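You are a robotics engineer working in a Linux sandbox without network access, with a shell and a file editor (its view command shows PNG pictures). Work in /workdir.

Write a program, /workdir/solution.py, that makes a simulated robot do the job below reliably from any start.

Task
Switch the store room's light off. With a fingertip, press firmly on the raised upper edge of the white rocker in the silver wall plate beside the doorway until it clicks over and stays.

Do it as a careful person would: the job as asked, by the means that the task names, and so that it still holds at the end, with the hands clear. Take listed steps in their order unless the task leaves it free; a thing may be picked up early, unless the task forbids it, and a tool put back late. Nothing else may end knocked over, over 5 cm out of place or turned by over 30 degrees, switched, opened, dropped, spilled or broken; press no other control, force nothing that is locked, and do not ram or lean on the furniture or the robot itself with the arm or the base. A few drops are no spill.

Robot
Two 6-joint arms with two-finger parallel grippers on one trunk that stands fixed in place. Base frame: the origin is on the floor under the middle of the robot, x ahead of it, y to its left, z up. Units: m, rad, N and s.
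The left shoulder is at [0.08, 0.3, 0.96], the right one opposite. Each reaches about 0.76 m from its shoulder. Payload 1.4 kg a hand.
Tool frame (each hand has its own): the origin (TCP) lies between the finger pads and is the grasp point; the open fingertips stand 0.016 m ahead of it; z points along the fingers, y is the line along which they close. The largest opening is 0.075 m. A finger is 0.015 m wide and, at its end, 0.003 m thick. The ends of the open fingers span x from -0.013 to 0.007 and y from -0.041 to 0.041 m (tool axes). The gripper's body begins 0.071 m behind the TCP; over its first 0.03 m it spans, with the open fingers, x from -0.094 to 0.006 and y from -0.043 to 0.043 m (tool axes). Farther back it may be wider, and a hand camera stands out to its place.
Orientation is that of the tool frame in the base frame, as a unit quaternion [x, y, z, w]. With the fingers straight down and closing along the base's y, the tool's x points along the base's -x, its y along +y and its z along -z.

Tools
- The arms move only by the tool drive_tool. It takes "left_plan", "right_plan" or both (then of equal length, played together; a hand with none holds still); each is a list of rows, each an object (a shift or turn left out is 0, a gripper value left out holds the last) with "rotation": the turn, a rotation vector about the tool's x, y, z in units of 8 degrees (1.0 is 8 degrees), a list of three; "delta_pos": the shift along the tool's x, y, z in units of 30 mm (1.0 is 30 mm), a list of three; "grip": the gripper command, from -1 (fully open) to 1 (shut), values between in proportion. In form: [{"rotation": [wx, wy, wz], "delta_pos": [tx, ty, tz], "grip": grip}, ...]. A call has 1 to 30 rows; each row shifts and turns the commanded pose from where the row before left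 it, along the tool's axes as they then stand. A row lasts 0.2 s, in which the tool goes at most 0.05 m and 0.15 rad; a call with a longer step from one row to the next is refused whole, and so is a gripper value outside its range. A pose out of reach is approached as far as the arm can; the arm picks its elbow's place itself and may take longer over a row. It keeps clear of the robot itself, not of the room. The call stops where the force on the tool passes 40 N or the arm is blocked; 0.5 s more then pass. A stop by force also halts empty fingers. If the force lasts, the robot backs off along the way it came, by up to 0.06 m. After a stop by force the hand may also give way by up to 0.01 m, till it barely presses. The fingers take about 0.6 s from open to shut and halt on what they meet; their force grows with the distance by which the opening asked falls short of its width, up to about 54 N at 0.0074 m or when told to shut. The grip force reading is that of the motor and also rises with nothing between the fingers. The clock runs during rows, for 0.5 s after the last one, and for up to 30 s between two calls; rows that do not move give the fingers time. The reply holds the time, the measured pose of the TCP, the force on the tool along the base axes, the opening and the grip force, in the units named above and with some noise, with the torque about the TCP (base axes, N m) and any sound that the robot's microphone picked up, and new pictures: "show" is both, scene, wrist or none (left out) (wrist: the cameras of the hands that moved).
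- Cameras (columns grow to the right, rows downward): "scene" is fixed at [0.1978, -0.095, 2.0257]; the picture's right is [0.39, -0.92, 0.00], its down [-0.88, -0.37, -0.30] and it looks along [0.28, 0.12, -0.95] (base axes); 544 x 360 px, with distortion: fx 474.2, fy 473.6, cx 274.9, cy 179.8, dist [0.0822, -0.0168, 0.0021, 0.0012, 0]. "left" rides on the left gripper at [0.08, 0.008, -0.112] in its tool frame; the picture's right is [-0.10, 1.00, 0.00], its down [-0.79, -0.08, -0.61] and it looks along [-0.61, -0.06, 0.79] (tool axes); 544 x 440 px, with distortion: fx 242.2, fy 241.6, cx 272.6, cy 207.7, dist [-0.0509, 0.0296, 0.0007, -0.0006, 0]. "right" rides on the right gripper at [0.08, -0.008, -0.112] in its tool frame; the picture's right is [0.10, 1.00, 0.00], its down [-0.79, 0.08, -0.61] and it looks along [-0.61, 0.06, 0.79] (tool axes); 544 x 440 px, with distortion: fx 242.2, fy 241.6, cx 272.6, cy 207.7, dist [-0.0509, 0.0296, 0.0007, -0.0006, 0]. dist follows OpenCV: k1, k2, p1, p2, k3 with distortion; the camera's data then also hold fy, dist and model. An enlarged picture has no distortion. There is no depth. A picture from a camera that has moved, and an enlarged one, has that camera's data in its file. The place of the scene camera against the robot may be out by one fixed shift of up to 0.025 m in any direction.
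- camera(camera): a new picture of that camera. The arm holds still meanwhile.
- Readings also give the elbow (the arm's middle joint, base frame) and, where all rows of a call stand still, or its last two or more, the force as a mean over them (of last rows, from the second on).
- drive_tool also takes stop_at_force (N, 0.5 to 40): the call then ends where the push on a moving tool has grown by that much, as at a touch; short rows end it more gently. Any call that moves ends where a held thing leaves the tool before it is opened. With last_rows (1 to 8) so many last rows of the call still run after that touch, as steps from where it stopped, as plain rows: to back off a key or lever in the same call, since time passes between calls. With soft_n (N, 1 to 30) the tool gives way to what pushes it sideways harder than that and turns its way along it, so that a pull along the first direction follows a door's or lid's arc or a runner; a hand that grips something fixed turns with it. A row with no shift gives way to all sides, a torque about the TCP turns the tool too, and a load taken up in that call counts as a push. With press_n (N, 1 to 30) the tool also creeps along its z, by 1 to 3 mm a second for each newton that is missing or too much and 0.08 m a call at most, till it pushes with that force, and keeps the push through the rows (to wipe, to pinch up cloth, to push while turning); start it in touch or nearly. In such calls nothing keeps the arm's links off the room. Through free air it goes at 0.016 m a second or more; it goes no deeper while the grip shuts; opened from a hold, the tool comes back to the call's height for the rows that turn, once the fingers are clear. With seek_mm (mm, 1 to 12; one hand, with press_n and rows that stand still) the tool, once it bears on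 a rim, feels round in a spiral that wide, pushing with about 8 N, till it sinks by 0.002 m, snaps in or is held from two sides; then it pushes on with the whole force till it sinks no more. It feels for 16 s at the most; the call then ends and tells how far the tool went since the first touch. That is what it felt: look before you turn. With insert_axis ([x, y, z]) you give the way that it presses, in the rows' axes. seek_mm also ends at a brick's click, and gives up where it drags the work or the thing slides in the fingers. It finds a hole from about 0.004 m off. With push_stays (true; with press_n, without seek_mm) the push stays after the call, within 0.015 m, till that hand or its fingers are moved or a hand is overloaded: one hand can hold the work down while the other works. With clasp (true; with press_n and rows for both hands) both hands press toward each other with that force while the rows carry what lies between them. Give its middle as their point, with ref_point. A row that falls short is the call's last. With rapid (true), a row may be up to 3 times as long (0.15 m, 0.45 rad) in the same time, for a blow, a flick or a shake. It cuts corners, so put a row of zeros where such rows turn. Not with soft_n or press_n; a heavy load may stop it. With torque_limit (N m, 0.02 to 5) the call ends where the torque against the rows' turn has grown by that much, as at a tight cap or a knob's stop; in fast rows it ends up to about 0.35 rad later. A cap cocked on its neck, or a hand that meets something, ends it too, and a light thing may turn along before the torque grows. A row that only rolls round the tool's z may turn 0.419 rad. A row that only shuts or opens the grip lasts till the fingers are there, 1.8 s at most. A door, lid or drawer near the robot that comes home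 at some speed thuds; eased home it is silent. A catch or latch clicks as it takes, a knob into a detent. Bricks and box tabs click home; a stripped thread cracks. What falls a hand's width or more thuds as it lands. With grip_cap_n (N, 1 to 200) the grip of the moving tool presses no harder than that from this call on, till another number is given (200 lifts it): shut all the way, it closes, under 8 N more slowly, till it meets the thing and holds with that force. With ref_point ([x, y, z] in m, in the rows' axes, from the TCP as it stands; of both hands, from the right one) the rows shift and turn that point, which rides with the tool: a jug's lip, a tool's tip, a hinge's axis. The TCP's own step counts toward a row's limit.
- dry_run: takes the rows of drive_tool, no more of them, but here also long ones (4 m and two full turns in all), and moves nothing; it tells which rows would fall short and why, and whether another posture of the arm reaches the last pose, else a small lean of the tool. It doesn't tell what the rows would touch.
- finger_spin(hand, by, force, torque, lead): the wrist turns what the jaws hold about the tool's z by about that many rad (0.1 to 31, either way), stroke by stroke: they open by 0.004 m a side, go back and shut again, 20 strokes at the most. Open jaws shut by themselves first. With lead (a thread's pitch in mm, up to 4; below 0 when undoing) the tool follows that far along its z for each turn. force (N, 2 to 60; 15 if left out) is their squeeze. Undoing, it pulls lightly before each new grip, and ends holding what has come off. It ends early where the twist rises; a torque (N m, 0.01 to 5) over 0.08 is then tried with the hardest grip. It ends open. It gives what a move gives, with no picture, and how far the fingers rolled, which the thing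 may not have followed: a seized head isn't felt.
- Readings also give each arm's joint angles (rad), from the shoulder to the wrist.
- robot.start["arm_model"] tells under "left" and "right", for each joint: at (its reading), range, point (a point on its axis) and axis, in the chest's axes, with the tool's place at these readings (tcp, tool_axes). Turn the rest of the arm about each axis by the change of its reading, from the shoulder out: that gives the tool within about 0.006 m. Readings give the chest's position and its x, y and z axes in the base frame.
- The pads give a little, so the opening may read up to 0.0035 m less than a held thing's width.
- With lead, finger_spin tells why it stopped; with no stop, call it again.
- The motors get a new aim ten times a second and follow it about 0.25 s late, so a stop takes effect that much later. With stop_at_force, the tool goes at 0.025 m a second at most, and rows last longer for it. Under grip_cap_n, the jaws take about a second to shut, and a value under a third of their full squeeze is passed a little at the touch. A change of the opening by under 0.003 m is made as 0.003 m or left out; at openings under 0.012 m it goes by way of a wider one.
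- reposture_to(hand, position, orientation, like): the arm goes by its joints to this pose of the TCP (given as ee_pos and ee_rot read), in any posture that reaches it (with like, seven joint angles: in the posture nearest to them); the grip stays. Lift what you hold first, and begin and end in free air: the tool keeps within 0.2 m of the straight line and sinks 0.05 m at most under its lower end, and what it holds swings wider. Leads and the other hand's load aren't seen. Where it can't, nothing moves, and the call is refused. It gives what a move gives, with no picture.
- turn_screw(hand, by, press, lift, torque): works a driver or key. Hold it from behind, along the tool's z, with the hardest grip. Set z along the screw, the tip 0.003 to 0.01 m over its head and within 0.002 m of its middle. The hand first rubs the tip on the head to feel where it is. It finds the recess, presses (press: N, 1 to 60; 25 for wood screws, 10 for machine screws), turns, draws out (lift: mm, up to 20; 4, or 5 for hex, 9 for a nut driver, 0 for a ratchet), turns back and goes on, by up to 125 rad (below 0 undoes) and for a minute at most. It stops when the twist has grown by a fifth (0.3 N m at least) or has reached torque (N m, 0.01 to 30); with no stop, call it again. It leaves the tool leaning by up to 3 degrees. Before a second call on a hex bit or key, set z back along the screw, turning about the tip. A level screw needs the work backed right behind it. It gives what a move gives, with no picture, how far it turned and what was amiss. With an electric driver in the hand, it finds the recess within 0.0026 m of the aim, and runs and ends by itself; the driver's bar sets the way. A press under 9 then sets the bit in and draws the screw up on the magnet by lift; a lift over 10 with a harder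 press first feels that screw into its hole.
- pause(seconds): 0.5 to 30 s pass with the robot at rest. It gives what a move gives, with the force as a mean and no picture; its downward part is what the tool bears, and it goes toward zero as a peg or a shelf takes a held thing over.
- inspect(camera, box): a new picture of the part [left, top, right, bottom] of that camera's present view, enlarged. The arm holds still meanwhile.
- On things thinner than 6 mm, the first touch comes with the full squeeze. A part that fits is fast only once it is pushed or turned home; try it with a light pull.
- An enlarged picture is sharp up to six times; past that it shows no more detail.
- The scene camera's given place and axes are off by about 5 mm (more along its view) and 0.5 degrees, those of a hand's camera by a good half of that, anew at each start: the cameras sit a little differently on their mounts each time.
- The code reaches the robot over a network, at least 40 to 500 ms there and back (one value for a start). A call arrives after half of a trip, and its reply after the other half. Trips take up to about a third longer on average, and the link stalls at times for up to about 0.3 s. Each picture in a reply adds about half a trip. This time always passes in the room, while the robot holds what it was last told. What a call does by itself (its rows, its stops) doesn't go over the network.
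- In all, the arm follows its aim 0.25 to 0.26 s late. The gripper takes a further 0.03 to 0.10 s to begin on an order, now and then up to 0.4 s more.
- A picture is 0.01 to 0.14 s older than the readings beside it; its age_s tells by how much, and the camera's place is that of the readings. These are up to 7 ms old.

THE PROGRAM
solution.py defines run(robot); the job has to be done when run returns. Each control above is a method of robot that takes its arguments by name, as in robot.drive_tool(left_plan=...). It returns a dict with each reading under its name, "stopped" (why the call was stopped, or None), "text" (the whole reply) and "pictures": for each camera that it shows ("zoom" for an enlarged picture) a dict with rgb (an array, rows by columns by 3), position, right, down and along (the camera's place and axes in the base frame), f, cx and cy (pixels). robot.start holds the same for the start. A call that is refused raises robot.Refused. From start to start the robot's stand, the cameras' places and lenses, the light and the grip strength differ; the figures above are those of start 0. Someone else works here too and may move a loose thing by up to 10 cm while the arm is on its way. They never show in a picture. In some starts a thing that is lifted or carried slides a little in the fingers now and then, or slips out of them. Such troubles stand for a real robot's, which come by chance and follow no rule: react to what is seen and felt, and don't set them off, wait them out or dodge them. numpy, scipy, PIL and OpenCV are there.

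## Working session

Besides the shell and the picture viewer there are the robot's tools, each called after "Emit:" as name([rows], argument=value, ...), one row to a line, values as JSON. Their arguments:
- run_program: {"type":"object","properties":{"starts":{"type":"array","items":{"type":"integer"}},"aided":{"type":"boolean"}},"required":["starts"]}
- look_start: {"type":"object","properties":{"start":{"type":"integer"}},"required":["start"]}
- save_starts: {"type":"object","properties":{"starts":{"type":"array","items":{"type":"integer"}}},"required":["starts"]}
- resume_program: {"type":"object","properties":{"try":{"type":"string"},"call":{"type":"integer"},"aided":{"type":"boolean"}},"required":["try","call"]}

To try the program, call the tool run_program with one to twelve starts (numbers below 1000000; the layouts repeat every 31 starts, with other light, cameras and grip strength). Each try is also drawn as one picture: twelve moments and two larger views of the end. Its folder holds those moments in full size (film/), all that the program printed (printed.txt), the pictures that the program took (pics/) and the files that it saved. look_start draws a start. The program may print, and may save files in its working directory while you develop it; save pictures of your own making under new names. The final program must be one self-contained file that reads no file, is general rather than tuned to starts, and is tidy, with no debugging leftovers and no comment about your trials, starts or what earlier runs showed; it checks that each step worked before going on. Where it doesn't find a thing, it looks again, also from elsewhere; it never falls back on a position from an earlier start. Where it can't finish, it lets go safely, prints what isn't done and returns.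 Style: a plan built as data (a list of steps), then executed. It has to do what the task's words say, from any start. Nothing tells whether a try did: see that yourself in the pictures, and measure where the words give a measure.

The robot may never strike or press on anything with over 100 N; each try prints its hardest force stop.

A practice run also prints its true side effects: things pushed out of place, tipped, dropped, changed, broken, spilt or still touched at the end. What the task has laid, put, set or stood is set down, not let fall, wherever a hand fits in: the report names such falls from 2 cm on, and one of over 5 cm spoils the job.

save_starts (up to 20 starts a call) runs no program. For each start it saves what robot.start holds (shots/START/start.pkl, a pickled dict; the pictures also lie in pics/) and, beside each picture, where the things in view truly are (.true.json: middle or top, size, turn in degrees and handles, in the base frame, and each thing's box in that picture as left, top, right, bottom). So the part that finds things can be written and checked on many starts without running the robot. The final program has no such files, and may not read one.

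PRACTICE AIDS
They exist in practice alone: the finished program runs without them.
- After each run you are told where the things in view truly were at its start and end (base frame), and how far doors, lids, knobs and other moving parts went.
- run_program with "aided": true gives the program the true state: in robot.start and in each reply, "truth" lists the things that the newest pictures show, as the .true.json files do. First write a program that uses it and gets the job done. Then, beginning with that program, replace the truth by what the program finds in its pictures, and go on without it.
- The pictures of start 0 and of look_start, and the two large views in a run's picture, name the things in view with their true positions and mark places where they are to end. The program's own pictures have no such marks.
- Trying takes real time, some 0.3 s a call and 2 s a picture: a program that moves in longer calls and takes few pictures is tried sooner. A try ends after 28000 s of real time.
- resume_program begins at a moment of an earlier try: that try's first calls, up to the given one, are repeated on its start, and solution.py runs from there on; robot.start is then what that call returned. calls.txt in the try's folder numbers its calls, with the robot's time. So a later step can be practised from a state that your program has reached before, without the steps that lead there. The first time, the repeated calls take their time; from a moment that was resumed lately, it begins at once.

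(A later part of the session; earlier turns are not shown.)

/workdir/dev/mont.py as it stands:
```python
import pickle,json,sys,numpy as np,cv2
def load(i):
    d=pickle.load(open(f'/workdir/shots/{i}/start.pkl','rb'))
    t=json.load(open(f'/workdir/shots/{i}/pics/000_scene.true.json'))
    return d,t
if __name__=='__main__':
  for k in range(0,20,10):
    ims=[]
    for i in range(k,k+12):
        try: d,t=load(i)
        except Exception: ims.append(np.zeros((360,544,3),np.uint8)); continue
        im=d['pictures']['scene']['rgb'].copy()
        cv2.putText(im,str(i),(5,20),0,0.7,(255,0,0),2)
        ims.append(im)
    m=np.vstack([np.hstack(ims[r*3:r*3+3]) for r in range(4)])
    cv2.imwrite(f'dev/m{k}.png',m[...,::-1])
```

View /workdir/dev/a.png

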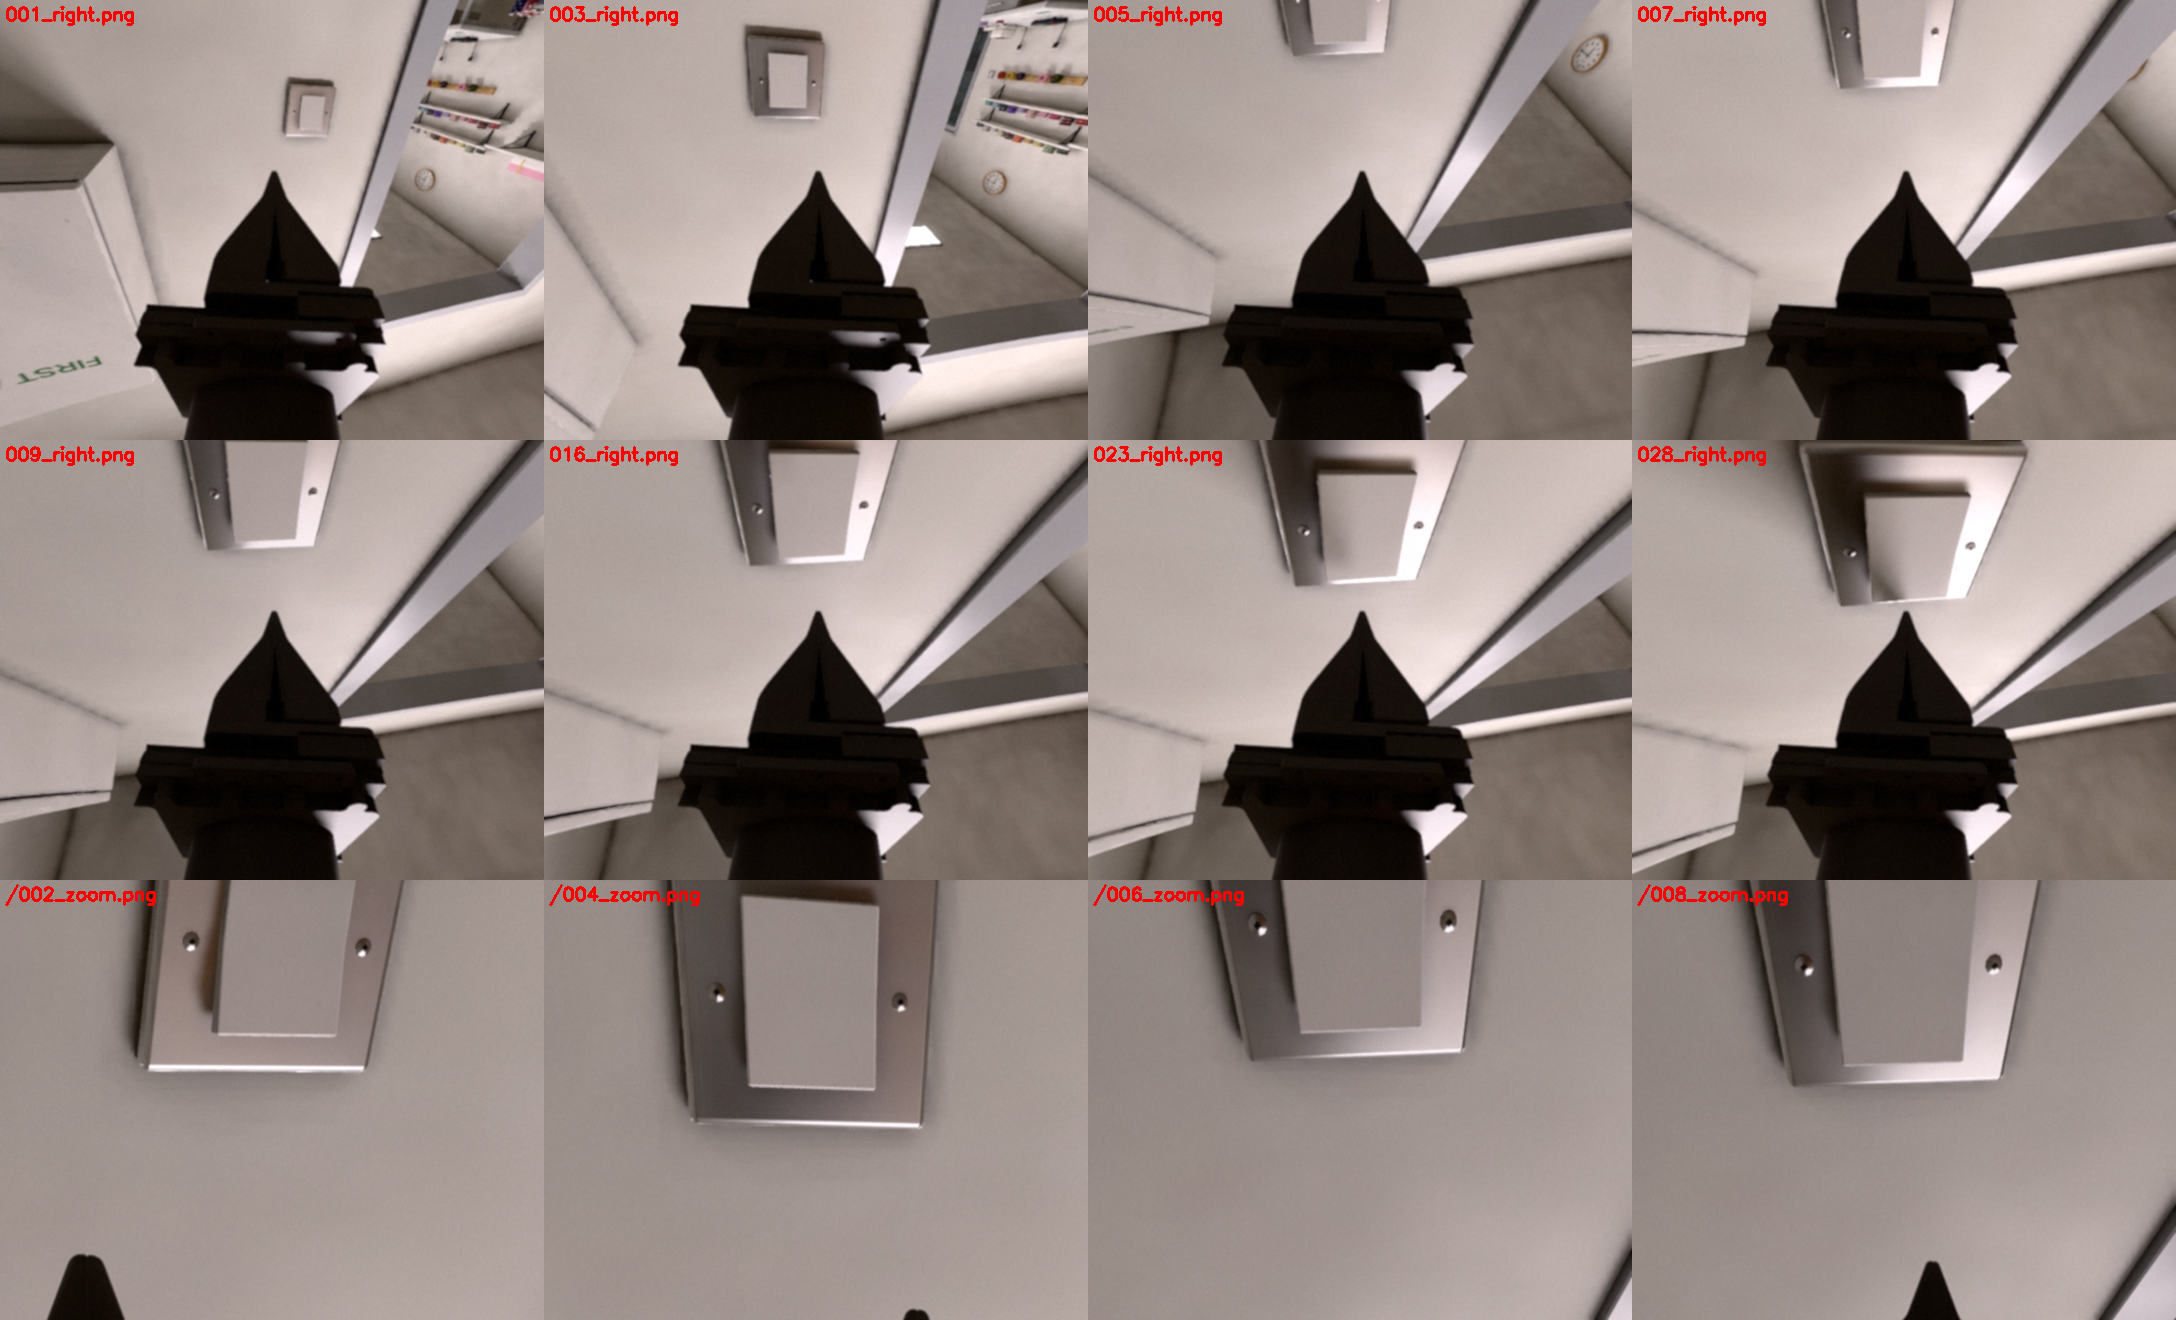

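```bash
cd /workdir; python - <<'E'
import cv2,numpy as np,glob
P='/workdir/runs/004_start1/pics/'
a=cv2.imread(P+'028_right.png')[0:200,150:410]
a=cv2.resize(a,None,fx=4,fy=4,interpolation=cv2.INTER_CUBIC)
cv2.imwrite('dev/a.png',a)
b=cv2.imread('/workdir/runs/003_start0/pics/012_zoom.png')[70:350,120:400]
cv2.imwrite('dev/b.png',cv2.resize(b,None,fx=4,fy=4,interpolation=cv2.INTER_CUBIC))
b=cv2.imread('/workdir/runs/003_start0/pics/001_zoom.png')[40:320,90:450]
cv2.imwrite('dev/c.png',cv2.resize(b,None,fx=4,fy=4,interpolation=cv2.INTER_CUBIC))
E
cat runs/004_start1/pics/028_right.json runs/003_start0/pics/001_zoom.json; ls runs/004_start1/film
```

```text
{"position": [0.5602, -0.079, 1.1992], "right": [-0.1685, 0.981, -0.0961], "down": [-0.8289, -0.0882, 0.5522], "along": [0.5333, 0.1727, 0.8281], "f": 242.2, "cx": 272.6, "cy": 207.7, "fy": 241.6, "dist": [-0.0509, 0.0296, 0.0007, -0.0006, 0], "model": "radial", "age_s": 0.085}{"position": [0.1978, -0.095, 2.0257], "right": [0.3922, -0.9199, 0.0], "down": [-0.8768, -0.3738, -0.3025], "along": [0.2783, 0.1186, -0.9532], "f": 2621.6, "cx": -250.2, "cy": 632.5, "age_s": 0.074}00_0s.png
01_4s.png
02_7s.png
03_9s.png
04_11s.png
05_13s.png
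06_24s.png
07_30s.png
08_35s.png
09_40s.png
10_43s.png
11_43s.png
```

View /workdir/dev/a.png

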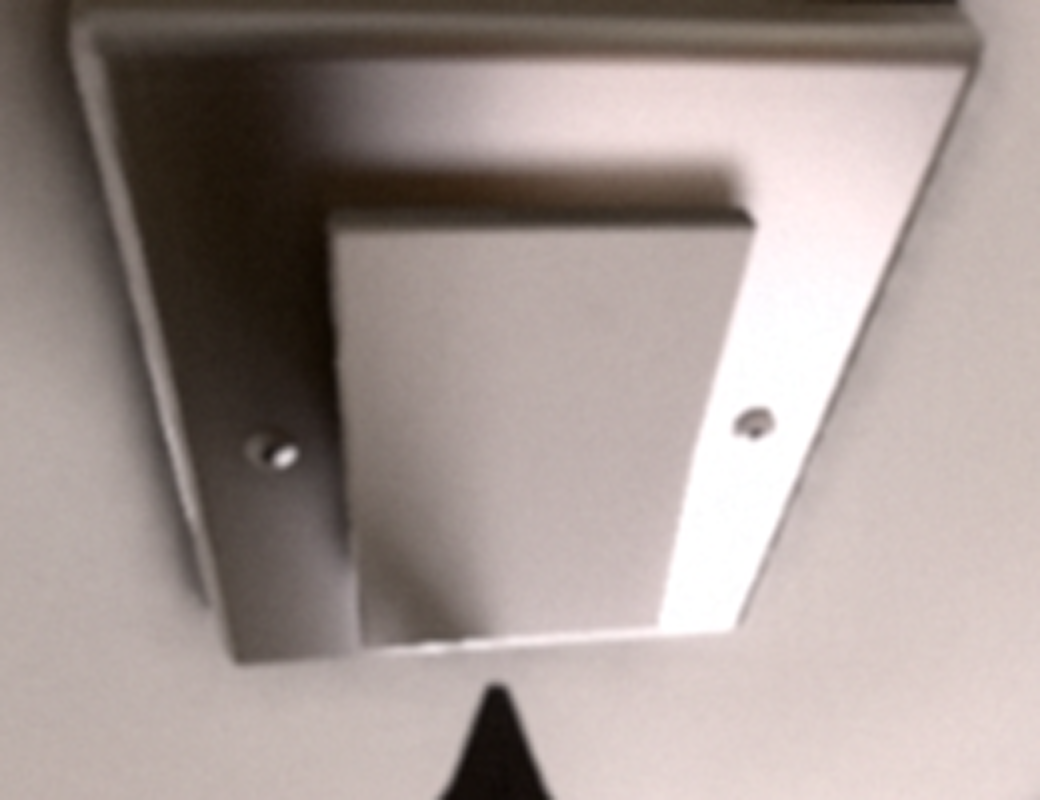

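View /workdir/dev/b.png

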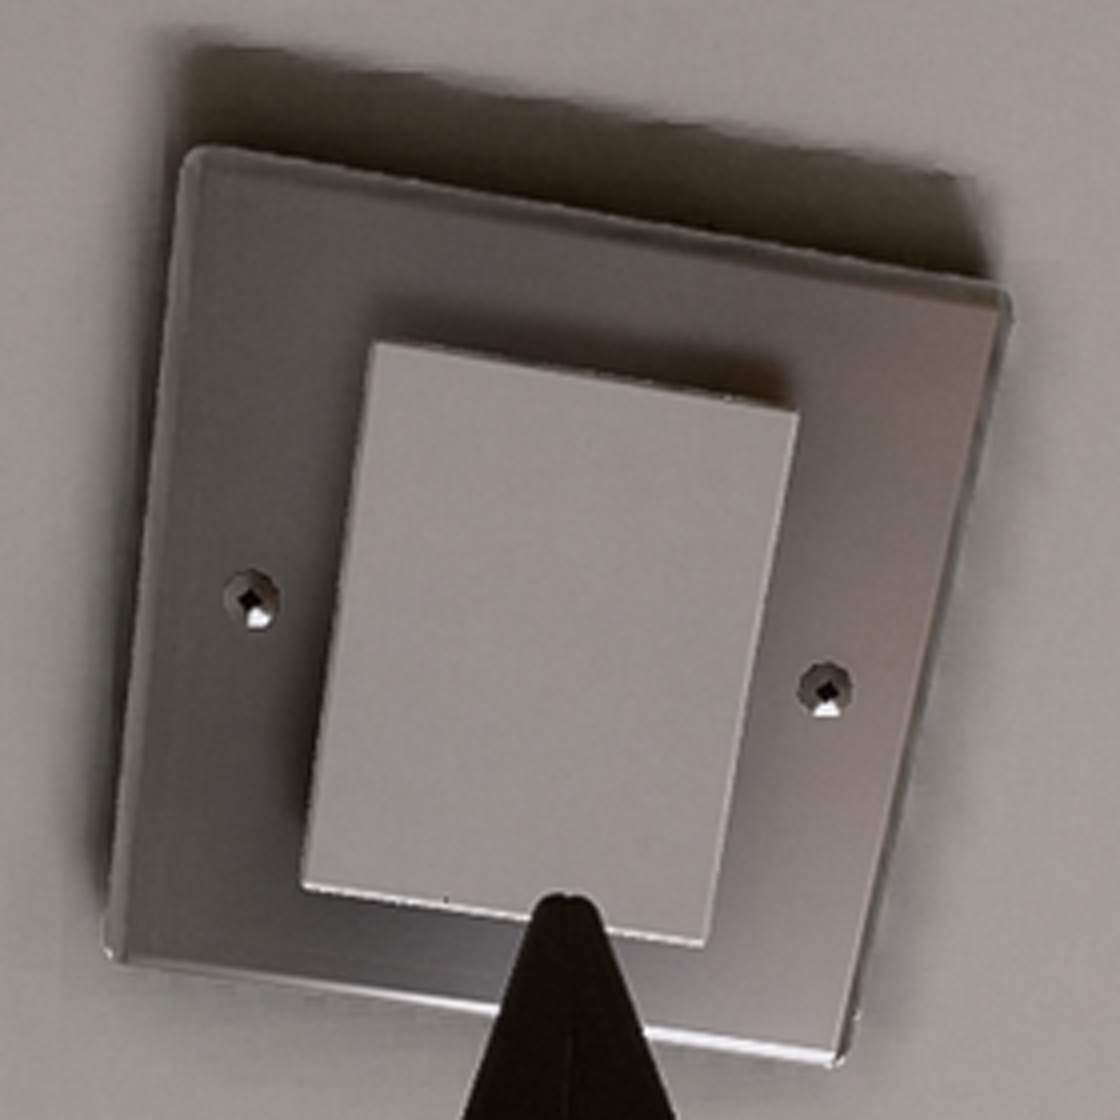

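View /workdir/dev/c.png

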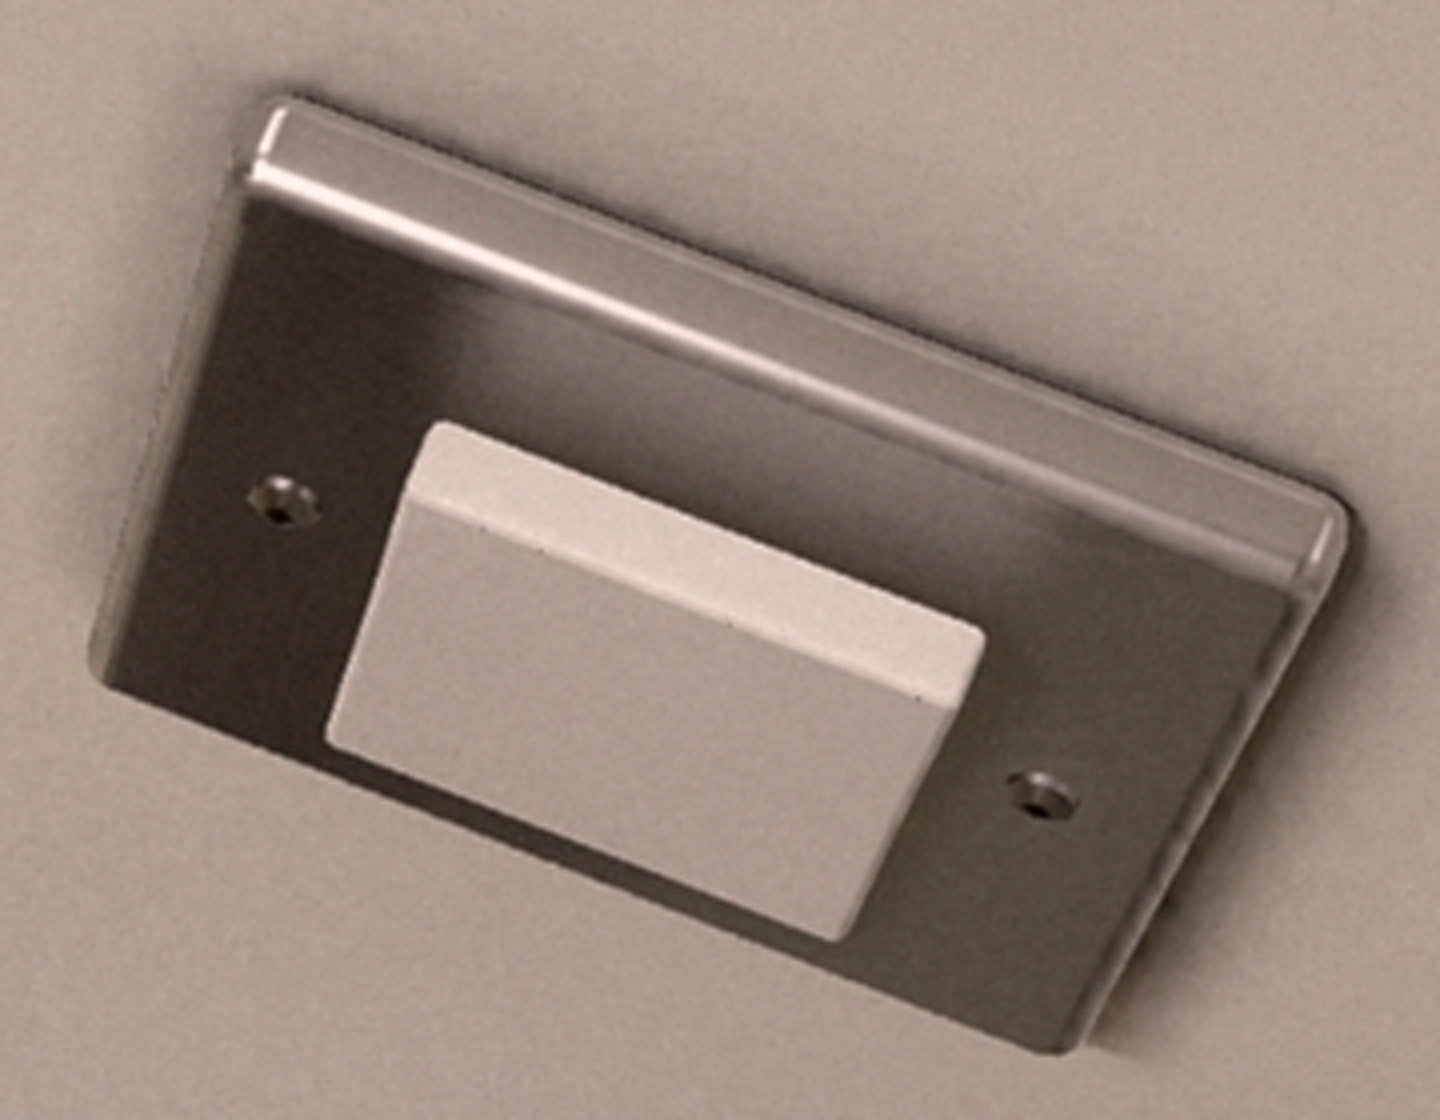

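```bash
cd /workdir; cat > dev/ba.py <<'E'
import json,numpy as np,cv2
from scipy.spatial.transform import Rotation as Rot
from scipy.optimize import least_squares
np.set_printoptions(precision=4,suppress=True,linewidth=160)
def cam(f):
    j=json.load(open(f));j={k:(np.array(v) if isinstance(v,list) else v) for k,v in j.items()};return j
def proj(c,P):
    d=(P-c['position'])@np.array([c['right'],c['down'],c['along']]).T
    K=np.array([[c['f'],0,c['cx']],[0,c.get('fy',c['f']),c['cy']],[0,0,1]])
    return cv2.projectPoints(d,np.zeros(3),np.zeros(3),K,c.get('dist',np.zeros(5)))[0][:,0]
V=[(cam('runs/003_start0/pics/012_zoom.json'),(np.array([(372,343),(799,410),(706,946),(302,888),(251,600),(825,689)])+.5)/4-.5+[120,70],[.586,-.1,1.293]),
(cam('runs/003_start0/pics/001_zoom.json'),(np.array([(843,946),(323,742),(408,492),(956,712),(1042,796),(284,502)])+.5)/4-.5+[90,40],[.586,-.1,1.293]),
(cam('runs/004_start1/pics/028_right.json'),(np.array([(333,233),(755,226),(658,632),(364,648),(273,450),(754,423)])+.5)/4-.5+[150,0],[.636,-.05,1.293])]
def model(g):
    w,h,t,xs=g
    R=Rot.from_euler('y',-7,degrees=True).as_matrix()
    F=np.array([[-t,-w,-h],[-t,w,-h],[-t,w,h],[-t,-w,h]])@R.T
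    return np.vstack([F,[[xs,-.03,0],[xs,.03,0]]])
def f(x):
    M=model([*x[:3],0]);o=[]
    for i,(c,uv,_) in enumerate(V):
        p=x[3+6*i:9+6*i]
        o.append((proj(c,M@Rot.from_rotvec(p[3:]).as_matrix().T+p[:3])-uv).ravel())
        o.append(p[3:]*(100 if i==1 else 3))
    return np.concatenate(o)
x0=np.r_[.021,.027,.004,np.concatenate([np.r_[v[2],0,0,0] for v in V])]
s=least_squares(f,x0);print(s.x[:3],s.fun)
for i in range(3):print(s.x[3+6*i:6+6*i],np.degrees(s.x[6+6*i:9+6*i]))
# back-project plate outline to the screw plane
def back(i,pix,xoff=0):
    c=V[i][0];p=s.x[3+6*i:9+6*i];R=Rot.from_rotvec(p[3:]).as_matrix()
    K=np.array([[c['f'],0,c['cx']],[0,c.get('fy',c['f']),c['cy']],[0,0,1]])
    n=cv2.undistortPoints(np.array(pix,float)[:,None],K,c.get('dist',np.zeros(5)))[:,0]
    d=(n[:,:1]*c['right']+n[:,1:]*c['down']+c['along'])@R;o=(c['position']-p[:3])@R
    return o+d*((xoff-o[0])/d[:,:1])
print(back(0,(np.array([(143,560),(150,560),(165,560),(935,670),(915,670),(600,213),(600,235),(480,1010),(480,1000)])+.5)/4-.5+[120,70]))
print(back(1,(np.array([(150,430),(190,430),(1200,830),(1170,830),(600,862),(760,385),(760,360),(760,268),(720,520)])+.5)/4-.5+[90,40]))
E
python dev/ba.py
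```

```text
[0.0211 0.0268 0.0067] [-0.3413 -0.6043  0.3928  0.2126 -0.3136 -0.7481  0.2453 -0.3394 -0.1821  0.9582  0.2019  0.5368  0.1993  0.1244 -0.0398 -0.8651  0.0481  0.2748  0.6218
 -0.5598  0.5676  0.47   -0.8805  0.3284 -0.09    0.3363 -0.2286  0.496  -0.8848 -0.9798 -0.2741 -0.2616  0.2762 -0.1589  0.5061 -1.2371  0.2685  0.1514
 -0.1092  0.1006 -0.57    1.4072 -0.1358  0.2168  0.0462]
[ 0.5816 -0.0982  1.3065] [ 3.8062  2.3752 -0.7605]
[ 0.5858 -0.0929  1.3219] [ 0.2842 -0.507  -0.5614]
[ 0.6629 -0.0509  1.2698] [-2.5927  4.1414  0.8827]
[[ 0.     -0.0411 -0.0028]
 [ 0.     -0.0404 -0.0029]
 [ 0.     -0.0389 -0.0031]
 [ 0.      0.0408 -0.0039]
 [ 0.      0.0387 -0.0036]
 [ 0.     -0.001  -0.0418]
 [ 0.     -0.0007 -0.0399]
 [ 0.     -0.0004  0.0404]
 [-0.     -0.0006  0.0393]]
[[ 0.      0.0412  0.0026]
 [ 0.      0.0383  0.0048]
 [ 0.     -0.0414  0.0037]
 [ 0.     -0.0394  0.0021]
 [ 0.     -0.0019 -0.0354]
 [ 0.      0.0007  0.0406]
 [ 0.      0.0013  0.0438]
 [ 0.      0.0037  0.0554]
 [ 0.     -0.0003  0.0208]]
```

```bash
cd /workdir; cat > dev/box.py <<'E'
import sys; sys.path.insert(0,'dev')
from mont import *
from scipy.optimize import least_squares
from scipy.spatial.transform import Rotation as Rot
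np.set_printoptions(precision=4,suppress=True,linewidth=160)
def proj(c,P):
    d=(P-c['position'])@np.array([c['right'],c['down'],c['along']]).T
    K=np.array([[c['f'],0,c['cx']],[0,c.get('fy',c['f']),c['cy']],[0,0,1]])
    return cv2.projectPoints(d,np.zeros(3),np.zeros(3),K,c.get('dist',np.zeros(5)))[0][:,0]
D=[]
for i in range(40):
    d,t=load(i);th=[x for x in t['things'] if 'switch' in x['name']][0];D.append((d['pictures']['scene'],np.array(th['centre']),np.array(th['box'])))
S=np.array([[a,b,c] for a in(-1,1) for b in(-1,1) for c in(-1,1)])
for ang in (0,-7):
  def f(x):
    o=[]
    for c,p,b in D:
        uv=proj(c,p+(S*x[:3])@Rot.from_euler('y',ang,degrees=True).as_matrix().T);o.append(uv.max(0)-uv.min(0)-(b[2:]-b[:2]))
    return np.ravel(o)
  s=least_squares(f,[.004,.022,.028]);print(ang,s.x,s.fun.std(),s.fun.mean())
print(np.array([proj(c,p[None])[0]-(b[2:]+b[:2])/2 for c,p,b in D]).T.round(1))
E
python dev/box.py
```

```text
0 [0.0004 0.022  0.0269] 0.7408013810310711 -0.02489021650613683
-7 [0.0033 0.0217 0.0279] 0.6437689346497463 -0.005660319224472232
[[  1.7  -4.1  -9.4  -5.2   6.5   6.   -8.2   3.7  -4.3  -1.    4.7   4.2   3.1  -4.9   4.1   2.3   2.8   0.7  -9.4 -11.2  -5.7   2.8  -9.2   2.9   1.1  -0.2
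    9.    5.5   1.5  -6.5  -7.2  -3.2  -5.5   1.9 -10.3   9.1  10.7  -3.5  -8.5  -3.8]
 [  7.9   7.5  -1.   -4.8  -3.3   9.8   4.8   2.4  16.    9.    3.  -13.4  10.3  -3.7   8.    3.9  11.8   6.8  -6.9   9.5   2.    6.   -5.6   6.1   7.5   3.7
    5.1  -7.8   3.7  -5.2   4.1  -1.3   2.1   1.7   0.9   0.7   0.9  -1.   -0.4  -5.8]]
```

```bash
cd /workdir; cat > dev/tips.py <<'E'
import sys; sys.path.insert(0,'dev')
from mont import *
ims=[]
for i in range(40):
    d,t=load(i);p=d['pictures']['right'];g=cv2.cvtColor(p['rgb'],cv2.COLOR_RGB2GRAY)
    ims.append(cv2.resize(p['rgb'][150:215,185:365],None,fx=2,fy=2))
    out=[]
    for u0 in (212,337):
        w=g[155:205,u0-22:u0+22].astype(float);bg=np.median(w[:8]);m=w<0.62*bg
        rows=np.where(m.sum(1)>=2)[0]
        if len(rows): r=rows[0];out.append((u0-22+np.where(m[r])[0].mean(),155+r))
    o=np.array(out);print(i,o.ravel(),np.linalg.norm(o[0]-o[-1]).round(1),d['right_finger_gap'])
cv2.imwrite('dev/a.png',np.vstack([np.hstack(ims[r*5:r*5+5]) for r in range(8)])[...,::-1])
E
python dev/tips.py
```

```text
0 [210. 174. 339. 184.] 129.4 0.075
1 [208.5 166.  337.  177. ] 129.0 0.0749
2 [208.5 174.  336.  185. ] 128.0 0.0749
3 [205.5 172.  338.5 184. ] 133.5 0.0749
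4 [206. 172. 356. 155.] 151.0 0.075
5 [206. 172. 336. 183.] 130.5 0.0749
6 [208.  170.  333.5 181. ] 126.0 0.075
7 [206.5 166.  337.  177. ] 131.0 0.0749
8 [205.5 166.  334.5 178. ] 129.6 0.0751
9 [208.  170.  335.5 181. ] 128.0 0.075
10 [206.  174.  336.5 185. ] 131.0 0.0751
11 [204.5 172.  351.  155. ] 147.5 0.0751
12 [211.5 167.  344.5 178. ] 133.5 0.075
13 [204.  176.  333.5 186. ] 129.9 0.0751
14 [212.5 172.  341.  183. ] 129.0 0.075
15 [204. 171. 336. 182.] 132.5 0.0749
16 [213.5 167.  338.  178. ] 125.0 0.0749
17 [206. 177. 332. 188.] 126.5 0.0751
18 [209.5 173.  337.5 183. ] 128.4 0.075
19 [203.5 168.  333.  179. ] 130.0 0.0749
20 [200. 174. 331. 186.] 131.5 0.0751
21 [209.5 171.  333.  181. ] 123.9 0.0749
22 [207.5 171.  337.5 182. ] 130.5 0.075
23 [205.  172.  335.5 183. ] 131.0 0.075
24 [207.5 173.  338.5 185. ] 131.5 0.075
25 [209. 174. 341. 186.] 132.5 0.075
26 [205.5 176.  332.5 187. ] 127.5 0.0751
27 [205.5 176.  338.  187. ] 133.0 0.0749
28 [210. 169. 338. 180.] 128.5 0.0751
29 [210. 173. 340. 184.] 130.5 0.0749
30 [207. 173. 339. 185.] 132.5 0.0749
31 [208.5 169.  336.  180. ] 128.0 0.0751
32 [208.5 169.  336.  180. ] 128.0 0.0751
33 [207.5 172.  338.5 183. ] 131.5 0.0749
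34 [201. 170. 330. 181.] 129.5 0.075
35 [204.5 175.  356.5 155. ] 153.3 0.0749
36 [207.5 172.  333.5 184. ] 126.6 0.075
37 [207.5 167.  337.5 178. ] 130.5 0.075
38 [205.5 170.  337.  182. ] 132.0 0.0751
39 [210. 170. 339. 181.] 129.5 0.075
```

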